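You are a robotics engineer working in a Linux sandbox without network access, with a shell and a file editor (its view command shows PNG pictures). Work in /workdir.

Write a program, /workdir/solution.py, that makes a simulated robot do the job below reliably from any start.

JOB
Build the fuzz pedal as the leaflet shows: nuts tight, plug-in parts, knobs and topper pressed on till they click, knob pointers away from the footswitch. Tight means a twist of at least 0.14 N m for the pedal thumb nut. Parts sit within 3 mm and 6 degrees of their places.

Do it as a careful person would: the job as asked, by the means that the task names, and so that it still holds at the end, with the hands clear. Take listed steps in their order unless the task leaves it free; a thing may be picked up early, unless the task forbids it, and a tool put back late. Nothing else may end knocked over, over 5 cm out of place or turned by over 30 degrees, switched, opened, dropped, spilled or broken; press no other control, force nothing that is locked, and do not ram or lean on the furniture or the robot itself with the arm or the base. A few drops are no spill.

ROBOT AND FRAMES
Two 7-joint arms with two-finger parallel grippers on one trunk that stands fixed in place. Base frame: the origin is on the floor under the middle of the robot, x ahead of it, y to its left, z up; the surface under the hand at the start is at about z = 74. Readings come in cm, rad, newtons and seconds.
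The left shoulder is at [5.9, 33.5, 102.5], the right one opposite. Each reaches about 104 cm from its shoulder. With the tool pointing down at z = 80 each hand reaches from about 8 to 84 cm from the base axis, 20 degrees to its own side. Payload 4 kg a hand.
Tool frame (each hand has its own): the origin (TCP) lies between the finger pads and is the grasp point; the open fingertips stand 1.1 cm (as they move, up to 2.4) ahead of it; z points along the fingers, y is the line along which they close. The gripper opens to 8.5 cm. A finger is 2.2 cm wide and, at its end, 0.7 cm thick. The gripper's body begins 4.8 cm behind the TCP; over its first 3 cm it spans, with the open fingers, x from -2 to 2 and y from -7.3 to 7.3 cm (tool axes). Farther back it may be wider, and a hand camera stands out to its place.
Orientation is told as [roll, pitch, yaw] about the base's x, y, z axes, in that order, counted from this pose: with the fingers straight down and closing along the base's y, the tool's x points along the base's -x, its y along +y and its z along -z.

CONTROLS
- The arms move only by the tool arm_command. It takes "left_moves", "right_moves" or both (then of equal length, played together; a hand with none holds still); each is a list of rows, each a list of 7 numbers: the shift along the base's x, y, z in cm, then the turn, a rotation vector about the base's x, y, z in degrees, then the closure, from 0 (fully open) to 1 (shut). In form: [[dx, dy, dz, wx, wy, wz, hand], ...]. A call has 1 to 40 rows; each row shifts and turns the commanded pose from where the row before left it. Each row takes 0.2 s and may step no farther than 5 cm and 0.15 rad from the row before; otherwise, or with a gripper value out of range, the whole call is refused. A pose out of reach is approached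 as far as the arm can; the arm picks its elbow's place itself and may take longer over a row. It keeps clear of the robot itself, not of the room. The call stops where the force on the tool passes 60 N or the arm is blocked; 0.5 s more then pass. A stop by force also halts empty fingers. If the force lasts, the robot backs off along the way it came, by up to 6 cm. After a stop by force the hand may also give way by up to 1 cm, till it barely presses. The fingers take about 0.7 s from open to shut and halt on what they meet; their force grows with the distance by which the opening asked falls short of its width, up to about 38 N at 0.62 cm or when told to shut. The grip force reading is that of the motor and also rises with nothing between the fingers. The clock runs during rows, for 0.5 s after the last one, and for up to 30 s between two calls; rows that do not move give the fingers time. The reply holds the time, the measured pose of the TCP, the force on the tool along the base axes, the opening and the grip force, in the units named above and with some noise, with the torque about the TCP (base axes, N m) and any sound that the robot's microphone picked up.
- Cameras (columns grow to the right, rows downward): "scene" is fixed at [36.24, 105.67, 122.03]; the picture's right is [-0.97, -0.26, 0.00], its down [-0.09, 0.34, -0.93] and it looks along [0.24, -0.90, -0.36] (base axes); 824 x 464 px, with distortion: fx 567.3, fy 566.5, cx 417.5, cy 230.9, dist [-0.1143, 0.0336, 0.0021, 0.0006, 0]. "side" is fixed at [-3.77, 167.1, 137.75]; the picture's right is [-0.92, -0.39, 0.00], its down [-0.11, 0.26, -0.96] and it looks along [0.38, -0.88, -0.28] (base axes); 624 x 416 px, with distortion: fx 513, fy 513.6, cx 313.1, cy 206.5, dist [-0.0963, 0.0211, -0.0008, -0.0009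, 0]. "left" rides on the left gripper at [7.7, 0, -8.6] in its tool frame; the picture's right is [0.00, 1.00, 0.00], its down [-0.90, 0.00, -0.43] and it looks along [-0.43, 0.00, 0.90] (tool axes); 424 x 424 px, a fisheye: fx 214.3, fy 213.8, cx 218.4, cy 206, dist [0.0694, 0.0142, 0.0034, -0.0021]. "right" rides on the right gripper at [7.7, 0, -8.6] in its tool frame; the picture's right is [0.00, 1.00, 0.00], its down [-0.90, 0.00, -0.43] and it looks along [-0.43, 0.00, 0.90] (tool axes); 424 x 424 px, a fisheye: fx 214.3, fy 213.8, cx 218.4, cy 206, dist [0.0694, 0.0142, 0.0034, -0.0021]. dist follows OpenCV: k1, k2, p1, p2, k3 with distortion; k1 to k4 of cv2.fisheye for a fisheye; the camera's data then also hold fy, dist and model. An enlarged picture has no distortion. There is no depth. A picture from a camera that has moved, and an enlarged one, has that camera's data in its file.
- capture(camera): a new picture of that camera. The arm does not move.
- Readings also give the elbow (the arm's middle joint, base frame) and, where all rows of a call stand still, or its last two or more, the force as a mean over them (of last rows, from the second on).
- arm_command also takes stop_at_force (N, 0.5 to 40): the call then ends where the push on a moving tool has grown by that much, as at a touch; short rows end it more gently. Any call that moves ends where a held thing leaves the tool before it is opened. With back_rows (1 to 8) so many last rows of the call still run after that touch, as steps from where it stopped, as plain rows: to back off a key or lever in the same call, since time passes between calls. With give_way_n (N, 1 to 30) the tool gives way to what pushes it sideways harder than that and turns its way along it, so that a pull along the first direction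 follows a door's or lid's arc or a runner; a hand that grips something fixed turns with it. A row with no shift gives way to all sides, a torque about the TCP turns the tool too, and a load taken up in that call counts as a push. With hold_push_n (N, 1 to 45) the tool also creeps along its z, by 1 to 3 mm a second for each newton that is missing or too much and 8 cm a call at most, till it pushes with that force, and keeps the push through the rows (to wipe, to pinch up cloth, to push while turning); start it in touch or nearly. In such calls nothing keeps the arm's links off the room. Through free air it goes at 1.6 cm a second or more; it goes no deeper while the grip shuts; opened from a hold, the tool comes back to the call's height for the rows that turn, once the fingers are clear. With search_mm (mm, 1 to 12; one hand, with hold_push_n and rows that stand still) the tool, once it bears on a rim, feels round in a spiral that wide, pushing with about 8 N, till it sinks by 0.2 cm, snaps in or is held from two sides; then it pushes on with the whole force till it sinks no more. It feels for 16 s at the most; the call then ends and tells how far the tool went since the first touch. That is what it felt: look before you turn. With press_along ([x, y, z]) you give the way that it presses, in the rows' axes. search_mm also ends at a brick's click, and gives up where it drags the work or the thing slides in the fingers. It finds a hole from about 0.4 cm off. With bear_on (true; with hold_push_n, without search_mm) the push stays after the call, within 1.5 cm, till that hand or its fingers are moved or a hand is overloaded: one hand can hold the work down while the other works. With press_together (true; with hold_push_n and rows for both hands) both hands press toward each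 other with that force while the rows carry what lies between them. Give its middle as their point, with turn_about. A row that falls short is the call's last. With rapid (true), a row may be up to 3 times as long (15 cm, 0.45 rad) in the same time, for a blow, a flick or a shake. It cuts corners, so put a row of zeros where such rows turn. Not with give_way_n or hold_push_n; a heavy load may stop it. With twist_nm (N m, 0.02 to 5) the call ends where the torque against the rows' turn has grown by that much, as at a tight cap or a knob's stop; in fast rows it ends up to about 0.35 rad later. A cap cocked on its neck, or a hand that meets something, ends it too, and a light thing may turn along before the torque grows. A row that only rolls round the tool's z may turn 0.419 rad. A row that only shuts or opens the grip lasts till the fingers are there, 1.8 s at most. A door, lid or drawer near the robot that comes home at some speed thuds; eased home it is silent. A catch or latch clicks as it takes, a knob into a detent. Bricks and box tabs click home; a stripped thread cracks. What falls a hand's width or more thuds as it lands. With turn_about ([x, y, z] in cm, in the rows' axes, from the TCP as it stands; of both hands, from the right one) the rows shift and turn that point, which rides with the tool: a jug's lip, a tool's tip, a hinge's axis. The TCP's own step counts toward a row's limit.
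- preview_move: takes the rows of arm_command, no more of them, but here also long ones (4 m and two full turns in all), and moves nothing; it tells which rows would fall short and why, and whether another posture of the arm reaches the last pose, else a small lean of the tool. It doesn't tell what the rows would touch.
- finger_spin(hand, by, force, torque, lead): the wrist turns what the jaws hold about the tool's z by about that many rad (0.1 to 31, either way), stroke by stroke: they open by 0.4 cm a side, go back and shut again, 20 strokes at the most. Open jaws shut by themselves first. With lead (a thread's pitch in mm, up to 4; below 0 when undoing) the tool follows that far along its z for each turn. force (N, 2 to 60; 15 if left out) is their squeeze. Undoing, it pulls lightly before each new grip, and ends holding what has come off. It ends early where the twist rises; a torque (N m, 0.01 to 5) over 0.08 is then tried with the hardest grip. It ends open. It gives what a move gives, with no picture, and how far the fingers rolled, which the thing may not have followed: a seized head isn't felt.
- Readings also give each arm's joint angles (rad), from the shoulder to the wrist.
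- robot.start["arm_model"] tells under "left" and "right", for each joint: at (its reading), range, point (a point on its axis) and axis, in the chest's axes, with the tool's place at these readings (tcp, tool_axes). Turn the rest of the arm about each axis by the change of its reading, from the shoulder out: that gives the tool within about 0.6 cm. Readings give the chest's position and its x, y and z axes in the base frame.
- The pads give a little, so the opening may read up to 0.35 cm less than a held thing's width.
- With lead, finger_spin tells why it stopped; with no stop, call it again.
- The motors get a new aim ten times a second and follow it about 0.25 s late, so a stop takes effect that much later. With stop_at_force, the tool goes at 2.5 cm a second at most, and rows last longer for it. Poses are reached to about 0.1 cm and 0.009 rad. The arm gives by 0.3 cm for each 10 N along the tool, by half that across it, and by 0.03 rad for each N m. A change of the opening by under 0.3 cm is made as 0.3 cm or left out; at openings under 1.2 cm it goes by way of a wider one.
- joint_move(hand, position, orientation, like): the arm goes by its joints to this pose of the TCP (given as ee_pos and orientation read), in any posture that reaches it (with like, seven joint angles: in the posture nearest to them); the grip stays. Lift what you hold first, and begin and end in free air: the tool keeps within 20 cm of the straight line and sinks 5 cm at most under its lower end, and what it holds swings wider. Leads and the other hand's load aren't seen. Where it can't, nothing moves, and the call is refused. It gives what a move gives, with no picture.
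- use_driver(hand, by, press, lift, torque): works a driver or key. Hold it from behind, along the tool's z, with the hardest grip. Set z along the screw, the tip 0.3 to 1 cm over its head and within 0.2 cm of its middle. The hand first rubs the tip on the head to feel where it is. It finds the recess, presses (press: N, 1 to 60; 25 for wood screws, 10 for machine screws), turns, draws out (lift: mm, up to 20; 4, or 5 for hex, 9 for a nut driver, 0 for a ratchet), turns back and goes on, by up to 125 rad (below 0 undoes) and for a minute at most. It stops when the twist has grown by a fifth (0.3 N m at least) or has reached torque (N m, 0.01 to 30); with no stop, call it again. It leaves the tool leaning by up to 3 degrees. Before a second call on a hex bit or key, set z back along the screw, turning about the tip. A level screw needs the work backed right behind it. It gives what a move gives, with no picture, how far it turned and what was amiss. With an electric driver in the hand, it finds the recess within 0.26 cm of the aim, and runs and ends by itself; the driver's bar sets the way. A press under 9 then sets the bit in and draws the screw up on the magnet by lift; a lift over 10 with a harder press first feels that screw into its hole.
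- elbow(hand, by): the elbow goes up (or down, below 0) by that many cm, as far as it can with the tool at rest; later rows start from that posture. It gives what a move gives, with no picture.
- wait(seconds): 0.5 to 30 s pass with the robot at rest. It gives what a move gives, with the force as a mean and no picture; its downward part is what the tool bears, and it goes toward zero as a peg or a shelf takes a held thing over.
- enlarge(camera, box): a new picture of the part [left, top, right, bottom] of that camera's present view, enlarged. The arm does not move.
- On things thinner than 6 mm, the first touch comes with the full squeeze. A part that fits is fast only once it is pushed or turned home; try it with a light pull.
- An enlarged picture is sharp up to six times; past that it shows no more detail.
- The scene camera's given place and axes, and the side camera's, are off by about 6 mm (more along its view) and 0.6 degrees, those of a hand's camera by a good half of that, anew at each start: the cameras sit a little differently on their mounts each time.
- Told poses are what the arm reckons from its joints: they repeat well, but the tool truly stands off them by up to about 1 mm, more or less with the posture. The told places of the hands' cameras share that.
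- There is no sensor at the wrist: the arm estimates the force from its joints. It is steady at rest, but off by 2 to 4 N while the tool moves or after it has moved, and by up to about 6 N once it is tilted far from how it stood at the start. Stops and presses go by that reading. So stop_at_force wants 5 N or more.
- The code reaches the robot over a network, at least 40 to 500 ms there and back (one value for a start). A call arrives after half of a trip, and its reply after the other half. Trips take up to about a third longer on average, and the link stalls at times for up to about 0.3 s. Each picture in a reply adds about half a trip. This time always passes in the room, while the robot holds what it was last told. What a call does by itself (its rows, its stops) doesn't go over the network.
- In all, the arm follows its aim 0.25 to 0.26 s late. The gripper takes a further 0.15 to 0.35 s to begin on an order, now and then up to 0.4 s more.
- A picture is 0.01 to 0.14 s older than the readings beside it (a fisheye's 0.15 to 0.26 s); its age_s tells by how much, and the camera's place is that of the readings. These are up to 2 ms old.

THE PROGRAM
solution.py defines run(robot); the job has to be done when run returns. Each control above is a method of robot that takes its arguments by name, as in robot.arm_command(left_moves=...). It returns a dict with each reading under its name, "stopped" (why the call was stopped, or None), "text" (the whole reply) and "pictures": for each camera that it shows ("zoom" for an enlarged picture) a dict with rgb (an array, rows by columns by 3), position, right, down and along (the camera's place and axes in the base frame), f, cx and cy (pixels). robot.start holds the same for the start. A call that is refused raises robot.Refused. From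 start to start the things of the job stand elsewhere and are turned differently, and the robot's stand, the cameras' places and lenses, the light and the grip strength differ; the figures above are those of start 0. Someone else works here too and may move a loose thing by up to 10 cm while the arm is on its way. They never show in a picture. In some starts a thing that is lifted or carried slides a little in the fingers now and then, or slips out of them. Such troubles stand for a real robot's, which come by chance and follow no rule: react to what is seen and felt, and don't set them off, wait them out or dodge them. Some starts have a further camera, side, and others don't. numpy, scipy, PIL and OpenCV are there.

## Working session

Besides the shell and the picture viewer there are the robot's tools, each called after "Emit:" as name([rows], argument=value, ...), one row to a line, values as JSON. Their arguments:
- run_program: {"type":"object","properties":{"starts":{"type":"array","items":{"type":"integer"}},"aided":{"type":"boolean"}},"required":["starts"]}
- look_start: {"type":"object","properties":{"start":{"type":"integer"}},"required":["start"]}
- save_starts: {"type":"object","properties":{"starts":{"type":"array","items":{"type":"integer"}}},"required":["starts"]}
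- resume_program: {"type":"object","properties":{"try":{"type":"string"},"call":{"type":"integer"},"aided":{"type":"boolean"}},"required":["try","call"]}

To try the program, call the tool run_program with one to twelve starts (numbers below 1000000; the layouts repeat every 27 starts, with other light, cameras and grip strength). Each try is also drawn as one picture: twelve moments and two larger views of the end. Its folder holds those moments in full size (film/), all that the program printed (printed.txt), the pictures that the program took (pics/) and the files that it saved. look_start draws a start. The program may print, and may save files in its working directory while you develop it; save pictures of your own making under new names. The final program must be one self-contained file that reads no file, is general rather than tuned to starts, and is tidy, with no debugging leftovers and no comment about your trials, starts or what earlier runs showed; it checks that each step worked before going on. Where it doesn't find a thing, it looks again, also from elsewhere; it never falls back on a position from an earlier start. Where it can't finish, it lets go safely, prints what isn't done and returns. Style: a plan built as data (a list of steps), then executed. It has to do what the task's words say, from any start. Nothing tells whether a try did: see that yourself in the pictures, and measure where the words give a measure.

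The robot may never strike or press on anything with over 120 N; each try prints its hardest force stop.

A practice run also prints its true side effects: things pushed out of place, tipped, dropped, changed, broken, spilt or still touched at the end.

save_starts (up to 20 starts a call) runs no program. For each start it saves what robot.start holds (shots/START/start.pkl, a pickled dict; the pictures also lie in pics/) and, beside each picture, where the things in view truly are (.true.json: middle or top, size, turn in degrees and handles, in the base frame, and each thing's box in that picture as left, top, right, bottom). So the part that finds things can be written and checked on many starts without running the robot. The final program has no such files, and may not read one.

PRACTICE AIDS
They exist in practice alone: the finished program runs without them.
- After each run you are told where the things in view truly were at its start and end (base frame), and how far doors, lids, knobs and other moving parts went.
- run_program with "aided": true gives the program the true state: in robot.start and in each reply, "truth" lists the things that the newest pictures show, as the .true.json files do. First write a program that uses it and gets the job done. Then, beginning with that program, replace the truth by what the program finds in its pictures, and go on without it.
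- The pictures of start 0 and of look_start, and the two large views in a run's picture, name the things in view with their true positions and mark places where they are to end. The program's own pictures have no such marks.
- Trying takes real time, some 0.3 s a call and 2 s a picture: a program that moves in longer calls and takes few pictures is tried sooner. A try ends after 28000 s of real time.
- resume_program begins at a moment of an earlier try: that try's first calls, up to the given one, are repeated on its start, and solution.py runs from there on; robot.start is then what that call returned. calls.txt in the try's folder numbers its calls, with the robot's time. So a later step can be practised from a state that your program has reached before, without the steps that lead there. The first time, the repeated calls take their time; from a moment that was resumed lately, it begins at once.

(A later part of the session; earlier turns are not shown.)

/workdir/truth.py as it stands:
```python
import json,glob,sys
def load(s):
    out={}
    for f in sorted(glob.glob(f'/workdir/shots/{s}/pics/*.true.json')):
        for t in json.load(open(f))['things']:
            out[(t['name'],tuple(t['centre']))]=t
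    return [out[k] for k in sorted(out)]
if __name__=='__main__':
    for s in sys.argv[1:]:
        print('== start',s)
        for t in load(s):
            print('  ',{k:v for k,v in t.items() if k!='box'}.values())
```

```bash
cd /workdir; python3 - <<'E'
from truth import load
for s in range(27):
    T=load(s)
    print('== start',s, len(T))
    by={}
    for t in T: by.setdefault(t['name'],[]).append(t)
    for n,l in by.items():
        print('   ',n,'; '.join(f"{t['centre'][0]},{t['centre'][1]},{t['centre'][2]} y{t['yaw']:.0f} t{t['tilt']}" for t in l))
E
```

```text
== start 0 16
    block battery 59.7,-29.0,75.9 y-149 t0
    board spacer 51.0,14.1,74.6 y-90 t90; 53.7,34.3,75.7 y-49 t0; 55.1,27.9,75.7 y88 t0; 66.3,46.9,74.6 y-177 t0
    clipping module 55.2,-6.5,75.7 y18 t90
    fuzz circuit board 74.0,14.5,78.3 y-90 t0
    germanium transistor 52.1,-11.1,74.5 y64 t90; 52.9,7.0,75.6 y87 t90
    pedal base 72.5,-2.5,78.3 y-90 t0
    pedal face plate 74.0,30.5,77.3 y-90 t1
    pedal thumb nut 53.4,-1.9,75.7 y151 t0; 57.8,-0.7,75.7 y170 t0; 60.0,-15.0,75.7 y-41 t0; 61.2,8.9,75.7 y140 t0
    pedal wall frame 73.5,-20.0,77.1 y-90 t0
== start 1 16
    block battery 82.8,-45.6,75.9 y-105 t0
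    board spacer 53.9,-7.5,75.7 y99 t0; 54.3,18.2,75.7 y-134 t0; 59.3,33.1,74.6 y-89 t0; 72.5,37.9,74.6 y140 t0
    clipping module 51.7,-24.2,75.1 y146 t76
    fuzz circuit board 74.0,4.5,78.3 y-90 t0
    germanium transistor 54.6,-34.2,75.6 y-17 t90; 56.5,-4.0,75.6 y19 t90
    pedal base 72.5,-12.5,78.3 y-90 t0
    pedal face plate 74.0,20.5,77.3 y-90 t1
    pedal thumb nut 53.2,0.6,75.7 y-53 t0; 56.2,12.8,75.7 y131 t0; 59.2,7.7,75.7 y26 t0; 60.6,-12.1,75.7 y-37 t0
    pedal wall frame 73.5,-30.0,77.1 y-90 t0
== start 2 16
    block battery 52.5,-27.0,75.8 y-135 t23
    board spacer 57.5,24.9,75.7 y-90 t0; 61.6,0.0,75.7 y-127 t0; 62.5,30.3,75.7 y-176 t0; 74.5,41.9,74.6 y172 t0
    clipping module 56.3,-7.0,75.7 y-179 t90
    fuzz circuit board 74.0,14.5,78.3 y-90 t0
    germanium transistor 59.0,11.7,75.6 y111 t90; 60.8,15.8,75.6 y20 t90
    pedal base 72.5,-2.5,78.3 y-90 t0
    pedal face plate 74.0,30.5,77.3 y-90 t1
    pedal thumb nut 55.9,20.5,75.7 y-157 t0; 59.5,7.8,75.7 y85 t0; 62.0,21.0,75.7 y127 t0; 65.2,-13.4,75.7 y112 t0
    pedal wall frame 74.4,-27.3,77.1 y91 t0
== start 3 16
    block battery 60.8,-30.4,75.9 y26 t0
    board spacer 54.8,20.2,75.7 y116 t0; 55.3,31.3,75.7 y115 t0; 55.9,14.6,75.7 y-94 t0; 58.5,34.0,74.6 y81 t0
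    clipping module 62.0,4.3,75.7 y-107 t90
    fuzz circuit board 74.0,9.5,78.3 y-90 t0
    germanium transistor 60.4,15.7,75.6 y-40 t90; 61.8,-2.5,75.6 y102 t90
    pedal base 72.5,-7.5,78.3 y-90 t0
    pedal face plate 74.0,25.5,77.3 y-90 t1
    pedal thumb nut 50.2,5.4,74.6 y22 t180; 52.0,13.6,74.6 y25 t0; 57.8,2.7,75.7 y-73 t0; 61.6,11.4,75.7 y23 t0
    pedal wall frame 73.5,-25.0,77.1 y-90 t0
== start 4 16
    block battery 76.7,-28.6,75.9 y-98 t0
    board spacer 59.1,30.6,75.7 y175 t0; 62.6,15.2,75.7 y50 t0; 63.2,35.8,75.7 y135 t0; 63.7,48.7,74.6 y-109 t0
    clipping module 51.9,-7.8,74.7 y89 t43
    fuzz circuit board 74.0,19.5,78.3 y-90 t0
    germanium transistor 53.0,6.8,75.6 y-51 t90; 58.6,-3.3,75.6 y-47 t90
    pedal base 72.5,2.5,78.3 y-90 t0
    pedal face plate 74.0,35.5,77.3 y-90 t1
    pedal thumb nut 53.1,0.8,75.7 y44 t0; 57.3,4.2,75.7 y7 t0; 57.3,8.7,75.7 y-144 t0; 63.2,21.2,75.7 y35 t0
    pedal wall frame 73.5,-15.0,77.1 y-90 t0
== start 5 16
    block battery 53.4,-6.8,75.9 y38 t0
    board spacer 54.6,43.5,74.6 y-109 t0; 54.8,14.5,75.7 y128 t0; 57.5,24.9,75.7 y-90 t0; 57.7,39.5,74.6 y-180 t90
    clipping module 51.3,-25.4,74.9 y-113 t180
    fuzz circuit board 74.0,14.5,78.3 y-90 t0
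    germanium transistor 59.9,-12.9,75.6 y5 t90; 61.6,-24.7,75.6 y80 t90
    pedal base 72.5,-2.5,78.3 y-90 t0
    pedal face plate 74.0,30.5,77.3 y-90 t1
    pedal thumb nut 53.2,-19.1,75.7 y-106 t0; 53.2,20.8,75.7 y-21 t0; 53.4,9.3,75.7 y112 t0; 61.3,-17.6,75.7 y-87 t0
    pedal wall frame 73.5,-20.0,77.1 y-90 t0
== start 6 16
    block battery 57.8,-39.5,75.9 y-90 t0
    board spacer 57.6,29.7,74.6 y110 t0; 57.8,-6.4,75.7 y91 t0; 61.1,15.0,75.7 y-54 t0; 68.5,36.0,74.6 y179 t0
    clipping module 56.9,-33.6,75.9 y0 t104
    fuzz circuit board 74.0,4.5,78.3 y-90 t0
    germanium transistor 58.9,-17.3,75.6 y98 t90
    pedal base 72.5,-12.5,78.3 y-90 t0
    pedal face plate 74.0,20.5,77.3 y-90 t1
    pedal knob 84.4,-18.2,76.0 y-57 t0
    pedal thumb nut 50.9,-18.7,75.0 y-95 t90; 53.6,-4.1,75.7 y16 t0; 54.1,8.9,75.7 y-46 t0; 57.6,-10.4,75.7 y96 t0
    pedal wall frame 73.5,-30.0,77.1 y-90 t0
== start 7 16
    block battery 51.3,-26.7,75.3 y-90 t90
    board spacer 60.1,26.1,75.7 y-64 t0; 61.7,16.6,75.7 y-70 t0; 64.8,44.1,74.6 y57 t0; 74.7,43.7,74.6 y22 t0
    clipping module 54.2,7.4,75.7 y54 t90
    fuzz circuit board 74.0,14.5,78.3 y-90 t0
    germanium transistor 55.9,-7.8,75.6 y123 t90; 61.6,-5.5,75.6 y-45 t90
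    pedal base 72.5,-2.5,78.3 y-90 t0
    pedal face plate 74.0,30.5,77.3 y-90 t1
    pedal thumb nut 51.9,-0.8,75.0 y88 t90; 52.0,23.8,74.8 y63 t33; 58.9,4.6,75.7 y-6 t0; 61.3,-14.2,75.7 y-9 t0
    pedal wall frame 73.5,-20.0,77.1 y-90 t0
== start 8 16
    block battery 56.4,-31.1,75.9 y-6 t0
    board spacer 51.6,-7.4,74.6 y89 t90; 53.3,20.6,75.7 y15 t0; 60.9,26.0,75.7 y53 t0; 67.2,39.9,74.6 y-101 t0
    clipping module 51.5,-23.8,75.1 y122 t90
    fuzz circuit board 74.0,9.5,78.3 y-90 t0
    germanium transistor 52.3,-1.1,74.8 y-177 t34; 61.3,-14.7,75.6 y-171 t90
    pedal base 72.5,-7.5,78.3 y-90 t0
    pedal face plate 74.0,25.5,77.3 y-90 t1
    pedal thumb nut 53.6,-15.9,75.7 y40 t0; 54.8,16.0,75.7 y148 t0; 57.2,11.6,75.7 y117 t0; 61.2,-9.4,75.7 y171 t0
    pedal wall frame 73.5,-25.0,77.1 y-90 t0
== start 9 16
    block battery 56.1,-31.0,75.9 y-91 t0
    board spacer 53.6,23.1,75.7 y-152 t0; 61.1,-11.4,75.7 y-122 t0; 71.2,41.2,74.6 y22 t0; 73.6,37.4,74.6 y158 t0
    clipping module 52.2,-11.9,75.2 y-180 t90
    fuzz circuit board 74.0,9.5,78.3 y-90 t0
    germanium transistor 75.7,-39.0,75.6 y84 t90
    pedal base 72.5,-7.5,78.3 y-90 t0
    pedal face plate 74.0,25.5,77.3 y-90 t1
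    pedal knob 88.7,-34.7,74.9 y166 t0
    pedal thumb nut 52.0,2.2,74.8 y62 t34; 56.4,-4.6,75.7 y108 t0; 57.2,0.0,75.7 y1 t0; 60.4,-22.0,75.7 y-9 t0
    pedal wall frame 73.5,-25.0,77.1 y-90 t0
== start 10 16
    block battery 53.2,-22.9,75.9 y75 t0
    board spacer 53.6,21.8,75.7 y-30 t0; 54.1,30.1,75.7 y-146 t0; 57.2,41.1,74.6 y12 t0; 61.2,-1.4,75.7 y-18 t0
    clipping module 52.2,-7.7,75.3 y-126 t116
    fuzz circuit board 74.0,9.5,78.3 y-90 t0
    germanium transistor 60.7,-18.6,75.6 y106 t90; 61.2,-14.3,75.6 y4 t90
    pedal base 72.5,-7.5,78.3 y-90 t0
    pedal face plate 74.0,25.5,77.3 y-90 t1
    pedal thumb nut 54.3,-29.0,75.7 y50 t0; 56.7,7.5,75.7 y-61 t0; 57.8,16.5,75.7 y47 t0; 62.2,7.0,75.7 y-154 t0
    pedal wall frame 76.3,-26.2,77.1 y100 t0
== start 11 16
    block battery 52.2,-10.3,75.7 y-62 t23
    board spacer 52.0,29.0,74.6 y-95 t90; 54.8,43.7,74.6 y82 t0; 55.4,10.8,75.7 y-18 t0; 67.1,44.9,74.6 y141 t0
    clipping module 51.2,-6.1,74.6 y115 t90
    fuzz circuit board 74.0,14.5,78.3 y-90 t0
    germanium transistor 56.2,6.5,75.6 y152 t90; 61.9,-6.7,75.6 y118 t90
    pedal base 72.5,-2.5,78.3 y-90 t0
    pedal face plate 74.0,30.5,77.3 y-90 t1
    pedal thumb nut 50.2,-20.5,74.6 y-9 t180; 53.1,3.2,75.7 y-82 t0; 60.9,-0.6,75.7 y146 t0; 62.8,7.1,75.7 y42 t0
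    pedal wall frame 73.5,-20.0,77.1 y-90 t0
== start 12 16
    block battery 53.2,-19.5,75.9 y-91 t0
    board spacer 52.0,19.6,74.6 y4 t0; 53.3,33.7,74.6 y104 t0; 58.2,5.3,75.7 y148 t0; 63.3,34.0,74.6 y-76 t0
    clipping module 78.1,-41.6,75.7 y168 t90
    fuzz circuit board 74.0,9.5,78.3 y-90 t0
    germanium transistor 53.3,-25.4,75.6 y150 t90
    pedal base 72.5,-7.5,78.3 y-90 t0
    pedal face plate 74.0,25.5,77.3 y-90 t1
    pedal knob 86.8,-36.7,74.9 y129 t0
    pedal thumb nut 50.3,-12.8,74.6 y-70 t180; 57.9,10.4,75.7 y138 t0; 62.3,12.4,75.7 y-151 t0; 62.9,1.7,75.7 y-79 t0
    pedal wall frame 73.5,-25.0,77.1 y-90 t0
== start 13 16
    block battery 50.3,-35.5,75.3 y80 t90
    board spacer 57.5,14.9,75.7 y-90 t0; 57.7,32.1,74.6 y86 t0; 60.6,39.2,74.6 y-35 t0; 60.8,-7.8,75.7 y-16 t0
    clipping module 59.3,-22.8,75.9 y75 t104
    fuzz circuit board 74.0,4.5,78.3 y-90 t0
    germanium transistor 60.3,-16.0,75.6 y110 t90; 61.7,1.9,75.6 y-10 t90
    pedal base 72.5,-12.5,78.3 y-90 t0
    pedal face plate 74.0,20.5,77.3 y-90 t1
    pedal thumb nut 53.6,-8.5,75.7 y-73 t0; 54.0,-22.8,75.7 y-16 t0; 54.6,0.2,75.7 y7 t0; 56.0,-16.7,75.7 y95 t0
    pedal wall frame 73.5,-30.0,77.1 y-90 t0
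== start 14 16
    block battery 55.2,-19.1,75.9 y25 t0
    board spacer 54.0,34.9,75.7 y34 t0; 60.2,46.1,75.7 y151 t0; 60.9,42.5,75.7 y146 t0; 61.1,24.9,75.7 y-64 t0
    clipping module 54.6,-4.8,75.8 y-94 t100
    fuzz circuit board 74.0,24.5,78.3 y-90 t0
    germanium transistor 52.3,1.9,74.5 y-93 t90; 61.0,-5.2,75.6 y-70 t90
    pedal base 72.5,7.5,78.3 y-90 t0
    pedal face plate 74.0,40.5,77.3 y-90 t1
    pedal thumb nut 53.4,28.2,75.7 y107 t0; 58.0,19.9,75.7 y-131 t0; 58.5,2.7,75.7 y171 t0; 60.1,33.1,75.7 y43 t0
    pedal wall frame 73.5,-10.0,77.1 y-90 t0
== start 15 16
    block battery 60.7,-11.1,75.9 y77 t0
    board spacer 53.1,33.5,75.7 y-25 t0; 53.5,13.4,75.7 y35 t0; 54.7,25.2,75.7 y159 t0; 64.4,41.8,74.6 y-103 t0
    clipping module 60.9,-22.3,75.7 y153 t90
    fuzz circuit board 74.0,14.5,78.3 y-90 t0
    germanium transistor 54.4,-4.0,75.6 y-83 t90; 54.6,-0.3,75.6 y37 t90
    pedal base 72.5,-2.5,78.3 y-90 t0
    pedal face plate 74.0,30.5,77.3 y-90 t1
    pedal thumb nut 52.0,3.3,74.9 y160 t35; 52.0,19.7,75.0 y94 t90; 53.9,-19.8,75.7 y8 t0; 54.4,-10.1,75.7 y39 t0
    pedal wall frame 73.5,-20.0,77.1 y-90 t0
== start 16 16
    block battery 57.8,-29.5,75.9 y-90 t0
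    board spacer 52.3,29.3,74.6 y31 t0; 63.7,15.5,75.7 y113 t0; 65.3,43.7,74.6 y-126 t0; 69.1,45.4,74.6 y136 t0
    clipping module 61.2,-3.8,75.7 y136 t90
    fuzz circuit board 74.0,14.5,78.3 y-90 t0
    germanium transistor 51.2,-0.7,74.5 y140 t90; 63.8,11.8,75.6 y87 t90
    pedal base 72.5,-2.5,78.3 y-90 t0
    pedal face plate 74.0,30.5,77.3 y-90 t1
    pedal thumb nut 53.5,6.1,75.7 y-36 t0; 55.9,0.2,75.7 y121 t0; 56.4,14.2,75.7 y-119 t0; 59.2,-24.5,75.7 y-88 t0
    pedal wall frame 73.5,-20.0,77.1 y-90 t0
== start 17 16
    block battery 51.9,-7.0,75.6 y-60 t20
    board spacer 51.4,27.3,74.6 y-14 t0; 60.9,16.7,75.7 y16 t0; 62.8,26.0,75.7 y127 t0; 69.5,38.5,74.6 y-22 t0
    clipping module 61.7,-6.0,75.7 y-100 t90
    fuzz circuit board 74.0,9.5,78.3 y-90 t0
    germanium transistor 59.7,4.0,75.6 y-93 t90
    pedal base 72.5,-7.5,78.3 y-90 t0
    pedal face plate 74.0,25.5,77.3 y-90 t1
    pedal knob 84.1,-6.9,76.0 y13 t0
    pedal thumb nut 53.2,-20.8,75.7 y-91 t0; 57.6,-10.9,75.7 y78 t0; 58.2,12.8,75.7 y-131 t0; 62.5,-30.3,75.7 y16 t0
    pedal wall frame 73.5,-25.0,77.1 y-90 t0
== start 18 16
    block battery 60.2,-11.5,75.9 y90 t0
    board spacer 51.6,2.4,74.6 y85 t90; 61.5,27.8,75.7 y-52 t0; 61.9,32.3,75.7 y-102 t0; 70.7,43.6,74.6 y167 t0
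    clipping module 51.1,-6.3,74.6 y47 t90
    fuzz circuit board 74.0,14.5,78.3 y-90 t0
    germanium transistor 59.5,8.5,75.6 y-2 t90; 60.9,13.1,75.6 y-32 t90
    pedal base 72.5,-2.5,78.3 y-90 t0
    pedal face plate 74.0,30.5,77.3 y-90 t1
    pedal thumb nut 53.8,22.2,75.7 y-114 t0; 57.2,15.2,75.7 y140 t0; 59.9,-21.6,75.7 y45 t0; 61.3,0.8,75.7 y-174 t0
    pedal wall frame 73.5,-20.0,77.1 y-90 t0
== start 19 16
    block battery 56.1,-29.5,75.9 y159 t0
    board spacer 53.0,38.7,74.6 y-156 t0; 54.1,28.0,75.7 y85 t0; 61.1,47.6,74.6 y-122 t0; 63.8,15.0,75.7 y-105 t0
    clipping module 53.0,-20.5,75.7 y76 t90
    fuzz circuit board 74.0,14.5,78.3 y-90 t0
    germanium transistor 53.4,8.9,75.6 y62 t90; 53.7,-6.8,75.6 y168 t90
    pedal base 69.4,-2.3,78.3 y-90 t0
    pedal face plate 74.0,30.5,77.3 y-90 t1
    pedal thumb nut 53.2,18.0,75.7 y-60 t0; 57.4,-5.6,75.7 y99 t0; 60.0,-14.6,75.7 y-171 t0; 61.2,10.1,75.7 y-151 t0
    pedal wall frame 73.5,-20.0,77.1 y-90 t0
== start 20 16
    block battery 61.0,-23.8,75.9 y0 t0
    board spacer 51.4,30.5,74.6 y-86 t90; 60.1,26.7,75.7 y-57 t0; 60.3,11.2,75.7 y-6 t0; 67.0,41.4,74.6 y-39 t0
    clipping module 54.1,-34.5,75.7 y179 t90
    fuzz circuit board 74.0,9.5,78.3 y-90 t0
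    germanium transistor 52.3,-29.8,74.8 y177 t180; 63.8,15.2,75.6 y-45 t90
    pedal base 69.2,-9.0,78.3 y96 t0
    pedal face plate 74.0,25.5,77.3 y-90 t1
    pedal thumb nut 52.1,-11.9,74.8 y12 t39; 53.3,-17.9,75.7 y129 t0; 53.4,3.2,75.7 y-72 t0; 62.7,7.3,75.7 y-20 t0
    pedal wall frame 73.5,-25.0,77.1 y-90 t0
== start 21 16
    block battery 75.6,-34.9,75.9 y-123 t0
    board spacer 52.6,38.8,74.6 y132 t0; 53.6,3.0,75.7 y154 t0; 55.2,33.3,75.7 y93 t0; 58.1,28.1,75.7 y-52 t0
    clipping module 56.6,9.2,75.7 y-124 t90
    fuzz circuit board 74.0,14.5,78.3 y-90 t0
    germanium transistor 52.9,6.4,75.6 y85 t90; 53.8,-3.2,75.6 y-57 t90
    pedal base 72.5,-2.5,78.3 y-90 t0
    pedal face plate 74.0,30.5,77.3 y-90 t1
    pedal thumb nut 53.8,-9.1,75.7 y-89 t0; 54.4,-20.9,75.7 y130 t0; 60.7,4.3,75.7 y43 t0; 60.8,23.3,75.7 y11 t0
    pedal wall frame 73.5,-20.0,77.1 y-90 t0
== start 22 16
    block battery 57.8,-24.5,75.9 y-90 t0
    board spacer 57.5,-3.2,75.7 y163 t0; 57.5,42.7,75.7 y107 t0; 63.3,30.1,75.7 y69 t0; 66.7,48.0,74.6 y-94 t0
    clipping module 52.2,-23.2,75.2 y152 t76
    fuzz circuit board 74.0,19.5,78.3 y-90 t0
    germanium transistor 63.7,14.6,75.6 y149 t90
    pedal base 72.5,2.5,78.3 y-90 t0
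    pedal face plate 74.0,35.5,77.3 y-90 t1
    pedal knob 80.1,-25.0,76.0 y-98 t0
    pedal thumb nut 50.3,-9.8,74.6 y-156 t180; 54.7,26.9,75.7 y164 t0; 55.2,19.5,75.7 y146 t0; 58.7,24.7,75.7 y-20 t0
    pedal wall frame 73.5,-15.0,77.1 y-90 t0
== start 23 16
    block battery 50.9,-28.5,75.3 y-83 t90
    board spacer 57.1,28.2,75.7 y47 t0; 59.3,33.4,75.7 y104 t0; 59.6,40.1,74.6 y-7 t90; 62.2,16.8,75.7 y122 t0
    clipping module 62.6,9.0,75.7 y12 t90
    fuzz circuit board 74.0,14.5,78.3 y-90 t0
    germanium transistor 60.3,4.6,75.6 y74 t90
    pedal base 72.5,-2.5,78.3 y-90 t0
    pedal face plate 74.0,30.5,77.3 y-90 t1
    pedal knob 87.7,-24.2,74.9 y-172 t0
    pedal thumb nut 51.6,-16.8,75.0 y84 t90; 52.0,-2.5,74.8 y97 t34; 55.6,20.4,75.7 y75 t0; 60.6,-6.2,75.7 y91 t0
    pedal wall frame 73.5,-20.0,77.1 y-90 t0
== start 24 16
    block battery 53.1,-28.5,75.9 y134 t0
    board spacer 51.4,25.9,74.6 y-95 t90; 57.2,14.7,75.7 y-152 t0; 59.8,32.2,75.7 y83 t0; 65.1,41.7,74.6 y-28 t0
    clipping module 60.7,-22.2,75.7 y-8 t90
    fuzz circuit board 74.0,14.5,78.3 y-90 t0
    germanium transistor 54.2,-19.0,75.6 y82 t90; 60.3,9.6,75.6 y27 t90
    pedal base 72.5,-2.5,78.3 y-90 t0
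    pedal face plate 74.0,30.5,77.3 y-90 t1
    pedal thumb nut 50.9,6.4,75.0 y95 t90; 51.9,-3.5,75.0 y-94 t90; 59.2,-6.4,75.7 y139 t0; 63.0,20.2,75.7 y134 t0
    pedal wall frame 73.5,-20.0,77.1 y-90 t0
== start 25 16
    block battery 55.8,-36.8,75.9 y-168 t0
    board spacer 55.5,27.0,75.7 y-144 t0; 56.5,16.7,75.7 y-33 t0; 61.7,27.7,75.7 y-20 t0; 61.9,-7.3,75.7 y-16 t0
    clipping module 70.2,-39.6,75.7 y-20 t90
    fuzz circuit board 74.0,4.5,78.3 y-90 t0
    germanium transistor 58.8,-8.6,75.6 y-44 t90; 61.9,-1.0,75.6 y-144 t90
    pedal base 72.5,-12.5,78.3 y-90 t0
    pedal face plate 74.0,20.5,77.3 y-90 t1
    pedal thumb nut 52.1,-27.7,74.8 y-69 t37; 53.3,11.4,75.7 y156 t0; 53.5,-22.0,75.7 y61 t0; 59.1,-13.2,75.7 y-14 t0
    pedal wall frame 73.5,-30.0,77.1 y-90 t0
== start 26 16
    block battery 57.4,-26.2,75.9 y91 t0
    board spacer 54.4,36.1,75.7 y-148 t0; 55.8,14.7,75.7 y55 t0; 56.2,40.9,74.6 y27 t0; 61.6,27.2,75.7 y-125 t0
    clipping module 51.4,6.2,74.6 y154 t90
    fuzz circuit board 74.0,14.5,78.3 y-90 t0
    germanium transistor 51.7,-13.0,74.5 y-172 t90; 59.9,-18.5,75.6 y-34 t90
    pedal base 72.5,-2.5,78.3 y-90 t0
    pedal face plate 74.0,30.5,77.3 y-90 t1
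    pedal thumb nut 53.9,-2.1,75.7 y-156 t0; 60.0,-3.6,75.7 y-117 t0; 60.8,-11.0,75.7 y8 t0; 61.0,8.7,75.7 y-71 t0
    pedal wall frame 73.5,-20.0,77.1 y-90 t0
```

```bash
cd /workdir; cat > solution.py <<'E'
import numpy as np
from PIL import Image
def run(robot):
    def sv(r,n):
        for k,p in r['pictures'].items():
            Image.fromarray(p['rgb']).save(f'{n}_{k}.png')
            print(n,k,{a:b for a,b in p.items() if a!='rgb'}, p['rgb'].shape)
        print(r['text'])
    sv(robot.enlarge(camera='scene',box=[150,100,340,290]),'leaf')
    sv(robot.enlarge(camera='scene',box=[230,170,500,360]),'parts')
    # left hand looks at the leaflet
    r=robot.arm_command(left_moves=[[1,-1.5,0,0,-4,0,0]]*10)
    sv(r,'m1')
    sv(robot.capture(camera='left'),'c1')
    sv(robot.enlarge(camera='left',box=[100,100,324,324]),'z1')
E
```

```text
(no output)
```

Emit:
run_program(starts=[0], aided=true)

```text
start 0: the program ran to its end; ended at 3 s after 5 calls; force stops 0; side effects: none; picture: runs/003_start0/film.png
truly, at the start (base frame, cm): pedal base middle [72.5, -2.5, 78.3], turned -90.0 degrees; board spacer middle [66.3, 46.9, 74.6], turned -177.0 degrees; board spacer middle [53.7, 34.3, 75.7], turned -49.0 degrees; board spacer middle [55.1, 27.9, 75.7], turned 88.0 degrees; board spacer middle [51.0, 14.1, 74.6], turned -90.0 degrees; fuzz circuit board middle [74.0, 14.5, 78.3], turned -90.0 degrees; block battery middle [59.7, -29.0, 75.9], turned -149.0 degrees; pedal wall frame middle [73.5, -20.0, 77.1], turned -90.0 degrees; pedal face plate middle [74.0, 30.5, 77.3], turned -90.0 degrees; germanium transistor middle [52.9, 7.0, 75.6], turned 87.0 degrees; germanium transistor middle [52.1, -11.1, 74.5], turned 64.0 degrees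; clipping module middle [55.2, -6.5, 75.7], turned 18.0 degrees; pedal thumb nut middle [61.2, 8.9, 75.7], turned 140.0 degrees; pedal thumb nut middle [60.0, -15.0, 75.7], turned -41.0 degrees; pedal thumb nut middle [57.8, -0.7, 75.7], turned 170.0 degrees; pedal thumb nut middle [53.4, -1.9, 75.7], turned 151.0 degrees
truly, at the end (base frame, cm): pedal base middle [72.5, -2.5, 78.3], turned -90.0 degrees; board spacer middle [66.3, 46.9, 74.6], turned -177.0 degrees; board spacer middle [53.7, 34.3, 75.7], turned -49.0 degrees; board spacer middle [55.1, 27.9, 75.7], turned 88.0 degrees; board spacer middle [51.0, 14.1, 74.6], turned -90.0 degrees; fuzz circuit board middle [74.0, 14.5, 78.3], turned -90.0 degrees; block battery middle [59.7, -29.0, 75.9], turned -149.0 degrees; pedal wall frame middle [73.5, -20.0, 77.1], turned -90.0 degrees; pedal face plate middle [74.0, 30.5, 77.3], turned -90.0 degrees; germanium transistor middle [52.9, 7.0, 75.6], turned 87.0 degrees; germanium transistor middle [52.1, -11.1, 74.5], turned 64.0 degrees; clipping module middle [55.2, -6.5, 75.7], turned 18.0 degrees; pedal thumb nut middle [61.2, 8.9, 75.7], turned 140.0 degrees; pedal thumb nut middle [60.0, -15.0, 75.7], turned -41.0 degrees; pedal thumb nut middle [57.8, -0.7, 75.7], turned 170.0 degrees; pedal thumb nut middle [53.4, -1.9, 75.7], turned 151.0 degrees
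leaf zoom {'position': array([ 36.24, 105.67, 122.03]), 'right': array([-0.9665, -0.2567,  0.    ]), 'down': array([-0.0916,  0.345 , -0.9341]), 'along': array([ 0.2398, -0.9028, -0.357 ]), 'f': 1329.3, 'cx': 827.0, 'cy': 318.2, 'age_s': 0.024} (460, 824, 3)
2.34 times; it has an f, cx and cy of its own
parts zoom {'position': array([ 36.24, 105.67, 122.03]), 'right': array([-0.9665, -0.2567,  0.    ]), 'down': array([-0.0916,  0.345 , -0.9341]), 'along': array([ 0.2398, -0.9028, -0.357 ]), 'f': 1349.1, 'cx': 540.1, 'cy': 147.4, 'age_s': 0.027} (460, 824, 3)
2.38 times; it has an f, cx and cy of its own
t: 3.1
left_ee_pos: [57.31, 11.5, 106.0]
left_orientation: [0.0, -0.697, -0.004]
left_force: [0.7, 1.2, 3.0]
left_torque: [-0.27, 0.45, -0.14]
left_opening: 8.53
left_gripper_force: 0.0
left_joint angles: [0.23, 0.269, -0.463, 1.773, 0.852, 0.709, 1.95]
left_elbow: [16.81, 31.1, 143.09]
right_ee_pos: [51.07, -18.73, 102.0]
right_orientation: [0.0, -0.002, 0.0]
right_force: [0.7, 0.6, -0.6]
right_torque: [-0.11, 0.04, -0.01]
right_opening: 8.53
right_gripper_force: 0.1
right_joint angles: [-0.222, 0.56, -0.894, 1.398, 0.435, 1.386, 2.466]
right_elbow: [27.19, -38.6, 138.4]
left joints allow a turn about the tool's z of: [1.222, -6.283]
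chest position: [0.0, -0.0, 102.48]
chest axes: [[1.0, 0.0, 0.0], [0.0, 1.0, 0.0], [0.0, 0.0, 1.0]]
c1 left {'position': array([ 45.92,  11.59, 107.66]), 'right': array([0.0031, 1.    , 0.0028]), 'down': array([ 0.4173, -0.0039,  0.9088]), 'along': array([ 0.9088, -0.0016, -0.4173]), 'f': 214.3, 'cx': 218.4, 'cy': 206.0, 'fy': 213.8, 'dist': array([ 0.0694,  0.0142,  0.0034, -0.0021]), 'model': 'fisheye', 'age_s': 0.248} (424, 424, 3)
taken
z1 zoom {'position': array([ 45.94,  11.61, 107.65]), 'right': array([0.0032, 1.    , 0.0027]), 'down': array([ 0.417 , -0.0038,  0.9089]), 'along': array([ 0.9089, -0.0017, -0.417 ]), 'f': 343.2, 'cx': 225.8, 'cy': 198.5, 'age_s': 0.228} (424, 424, 3)
1.60 times; it has an f, cx and cy of its own
```

```bash
cd /workdir; ls -R runs/003_start0; cat runs/003_start0/calls.txt
```

```text
runs/003_start0:
c1_left.png
calls.txt
film
film.png
leaf_zoom.png
parts_zoom.png
pics
printed.txt
solution.py
z1_zoom.png

runs/003_start0/film:
00_0s.png
01_0s.png
02_0s.png
03_0s.png
04_0s.png
05_0s.png
06_3s.png
07_3s.png
08_3s.png
09_3s.png
10_3s.png
11_3s.png

runs/003_start0/pics:
000_left.json
000_left.png
000_right.json
000_right.png
000_scene.json
000_scene.png
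000_side.json
000_side.png
001_zoom.json
001_zoom.png
002_zoom.json
002_zoom.png
004_left.json
004_left.png
005_zoom.json
005_zoom.png
1 0.1 s enlarge
2 0.3 s enlarge
3 3.1 s arm_command
4 3.2 s capture
5 3.4 s enlarge
```

View /workdir/runs/003_start0/film.png

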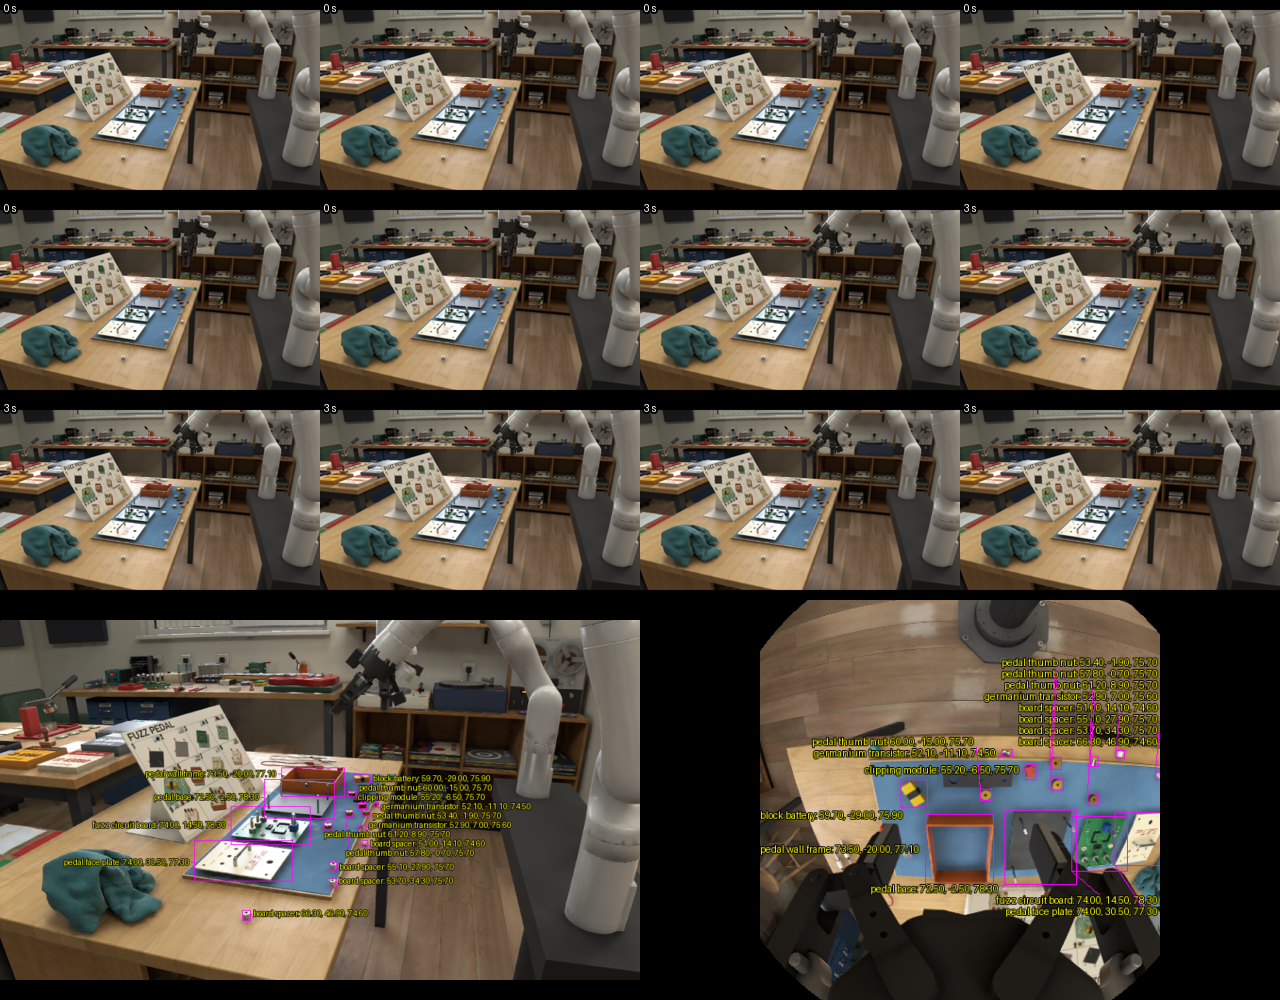

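View /workdir/runs/003_start0/z1_zoom.png

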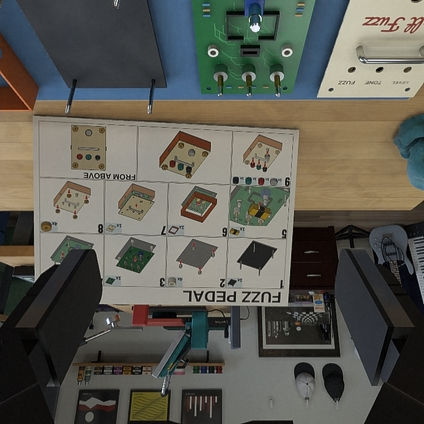

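View /workdir/runs/003_start0/leaf_zoom.png

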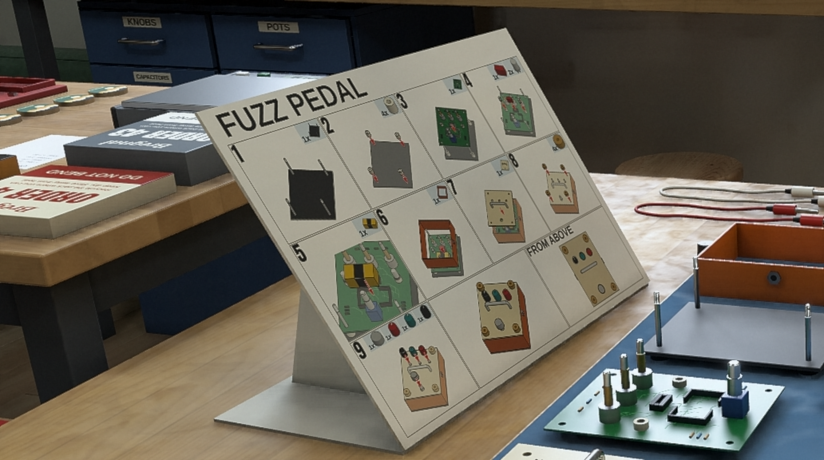

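View /workdir/runs/003_start0/parts_zoom.png

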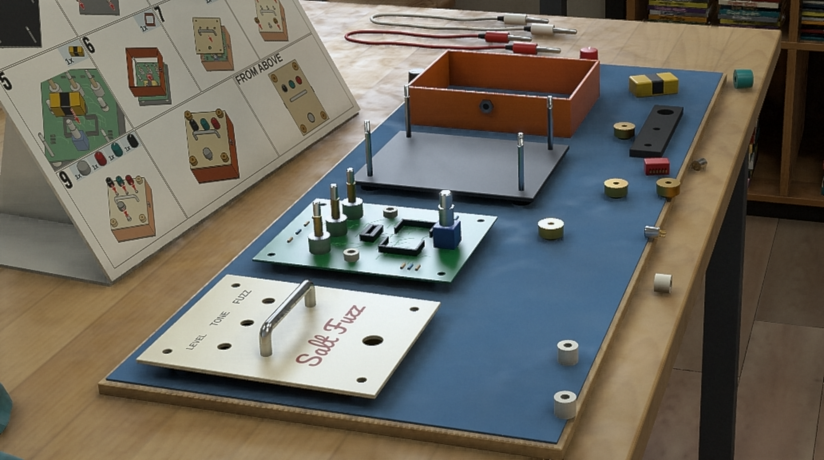

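View /workdir/runs/003_start0/c1_left.png

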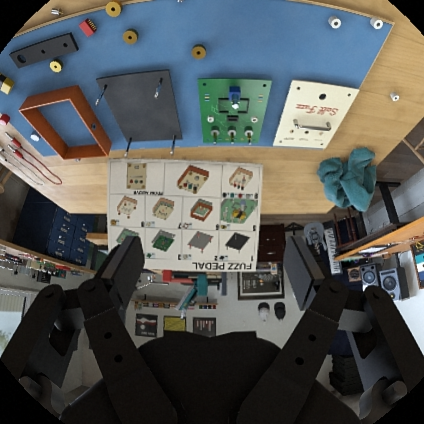

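```bash
cd /workdir; cat > explib.py <<'E'
import numpy as np, cv2, pickle
from PIL import Image
from scipy.spatial.transform import Rotation as Rot
R0=np.diag([-1.,1.,-1.])
def rpy2R(o): return Rot.from_euler('xyz',o).as_matrix()@R0
def project(p,X):
    X=np.atleast_2d(X)-np.array(p['position'])
    x,y,z=X@np.array(p['right']),X@np.array(p['down']),X@np.array(p['along'])
    f=p['f'];fy=p.get('fy',f)
    m=p.get('model')
    if m=='fisheye':
        r=np.hypot(x,y);th=np.arctan2(r,z);k=p['dist']
        td=th*(1+k[0]*th**2+k[1]*th**4+k[2]*th**6+k[3]*th**8)
        s=td/np.maximum(r,1e-9)
        a,b=x*s,y*s
    else:
        a,b=x/z,y/z
        if m=='radial':
            k1,k2,p1,p2,k3=p['dist'];r2=a*a+b*b;g=1+k1*r2+k2*r2**2+k3*r2**3
            a,b=a*g+2*p1*a*b+p2*(r2+2*a*a),b*g+p1*(r2+2*b*b)+2*p2*a*b
    return np.stack([f*a+p['cx'],fy*b+p['cy']],-1)
class X:
    def __init__(s,robot):
        s.r=robot;s.last=robot.start;s.g={'left':0,'right':0}
    def pose(s,h): return np.array(s.last[h+'_ee_pos']),rpy2R(s.last[h+'_orientation'])
    def go(s,h,p,R=None,g=None,step=4,**k):
        p0,Ra=s.pose(h)
        if R is None:R=Ra
        if g is not None:s.g[h]=g
        d=np.array(p)-p0;w=Rot.from_matrix(R@Ra.T).as_rotvec()
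        n=int(max(1,np.ceil(np.linalg.norm(d)/step),np.ceil(np.linalg.norm(w)/.14)))
        row=[*(d/n),*np.degrees(w/n),s.g[h]]
        s.last=s.r.arm_command(**{h+'_moves':[[float(v) for v in row]]*n},**k)
        return s.last
    def save(s,r,n):
        for k,p in r['pictures'].items():
            Image.fromarray(p['rgb']).save(f'{n}.png')
            pickle.dump(p,open(f'{n}.pkl','wb'))
            return p
    def cap(s,h,n): return s.save(s.r.capture(camera=h),n)
    def zoom(s,h,full,X,half,n):
        u,v=project(full,X)[0]
        return s.save(s.r.enlarge(camera=h,box=[float(u-half),float(v-half),float(u+half),float(v+half)]),n)
E
cat > mk.py <<'E'
import sys
open('/workdir/solution.py','w').write(open('/workdir/explib.py').read()+'\n'+open(sys.argv[1]).read())
E
cat > e1.py <<'E'
def run(robot):
    x=X(robot)
    x.go('left',[73,4,100],rpy2R([0,-0.35,0]))
    f=x.cap('left','full')
    for i,u in enumerate(range(110,330,55)):
        for j,v in enumerate(range(150,320,55)):
            x.save(robot.enlarge(camera='left',box=[u,v,u+70,v+70]),f'l{j}{i}')
E
python3 mk.py e1.py
```

```text
(no output)
```

Emit:
run_program(starts=[0], aided=true)

```text
start 0: the program ran to its end; ended at 6 s after 18 calls; force stops 0; side effects: none; picture: runs/004_start0/film.png
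truly, at the start (base frame, cm): pedal base middle [72.5, -2.5, 78.3], turned -90.0 degrees; board spacer middle [66.3, 46.9, 74.6], turned -177.0 degrees; board spacer middle [53.7, 34.3, 75.7], turned -49.0 degrees; board spacer middle [55.1, 27.9, 75.7], turned 88.0 degrees; board spacer middle [51.0, 14.1, 74.6], turned -90.0 degrees; fuzz circuit board middle [74.0, 14.5, 78.3], turned -90.0 degrees; block battery middle [59.7, -29.0, 75.9], turned -149.0 degrees; pedal wall frame middle [73.5, -20.0, 77.1], turned -90.0 degrees; pedal face plate middle [74.0, 30.5, 77.3], turned -90.0 degrees; germanium transistor middle [52.9, 7.0, 75.6], turned 87.0 degrees; germanium transistor middle [52.1, -11.1, 74.5], turned 64.0 degrees; clipping module middle [55.2, -6.5, 75.7], turned 18.0 degrees; pedal thumb nut middle [61.2, 8.9, 75.7], turned 140.0 degrees; pedal thumb nut middle [60.0, -15.0, 75.7], turned -41.0 degrees; pedal thumb nut middle [57.8, -0.7, 75.7], turned 170.0 degrees; pedal thumb nut middle [53.4, -1.9, 75.7], turned 151.0 degrees
truly, at the end (base frame, cm): pedal base middle [72.5, -2.5, 78.3], turned -90.0 degrees; board spacer middle [66.3, 46.9, 74.6], turned -177.0 degrees; board spacer middle [53.7, 34.3, 75.7], turned -49.0 degrees; board spacer middle [55.1, 27.9, 75.7], turned 88.0 degrees; board spacer middle [51.0, 14.1, 74.6], turned -90.0 degrees; fuzz circuit board middle [74.0, 14.5, 78.3], turned -90.0 degrees; block battery middle [59.7, -29.0, 75.9], turned -149.0 degrees; pedal wall frame middle [73.5, -20.0, 77.1], turned -90.0 degrees; pedal face plate middle [74.0, 30.5, 77.3], turned -90.0 degrees; germanium transistor middle [52.9, 7.0, 75.6], turned 87.0 degrees; germanium transistor middle [52.1, -11.1, 74.5], turned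 64.0 degrees; clipping module middle [55.2, -6.5, 75.7], turned 18.0 degrees; pedal thumb nut middle [61.2, 8.9, 75.7], turned 140.0 degrees; pedal thumb nut middle [60.0, -15.0, 75.7], turned -41.0 degrees; pedal thumb nut middle [57.8, -0.7, 75.7], turned 170.0 degrees; pedal thumb nut middle [53.4, -1.9, 75.7], turned 151.0 degrees
```

```bash
cd /workdir; cat > rect.py <<'E'
import pickle,glob,numpy as np,cv2
from explib import project
import sys
d='runs/004_start0/'
full=pickle.load(open(d+'full.pkl','rb'))
cv2.imwrite('pics/a.png',cv2.resize(full['rgb'][::-1,::-1,::-1],None,fx=2,fy=2))
# mosaic in a virtual pinhole
P=[pickle.load(open(f,'rb')) for f in sorted(glob.glob(d+'l??.pkl'))]
print([(round(p['f']),round(p['cx']),round(p['cy'])) for p in P])
F=1300
W,H=1700,1500
out=np.zeros((H,W,3),np.uint8)
for p in P:
    s=F/p['f']
    M=np.array([[s,0,W/2-s*p['cx']],[0,s,H/2-250-s*p['cy']]])
    w=cv2.warpAffine(p['rgb'],M,(W,H));m=cv2.warpAffine(np.ones((424,424),np.uint8),M,(W,H),flags=cv2.INTER_NEAREST)
    m=cv2.erode(m,np.ones((3,3),np.uint8))
    out[m>0]=w[m>0]
cv2.imwrite('pics/b.png',out[::-1,::-1,::-1])
E
python3 rect.py
```

```text
[(1140, 630, 335), (1254, 324, 340), (1236, -9, 340), (1076, -290, 331), (1121, 626, 15), (1240, 324, 5), (1222, -9, 6), (1058, -285, 21), (994, 600, -258), (1087, 317, -280), (1060, 7, -272), (952, -261, -249), (757, 540, -418), (855, 304, -469), (826, 34, -452), (718, -183, -401)]
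```

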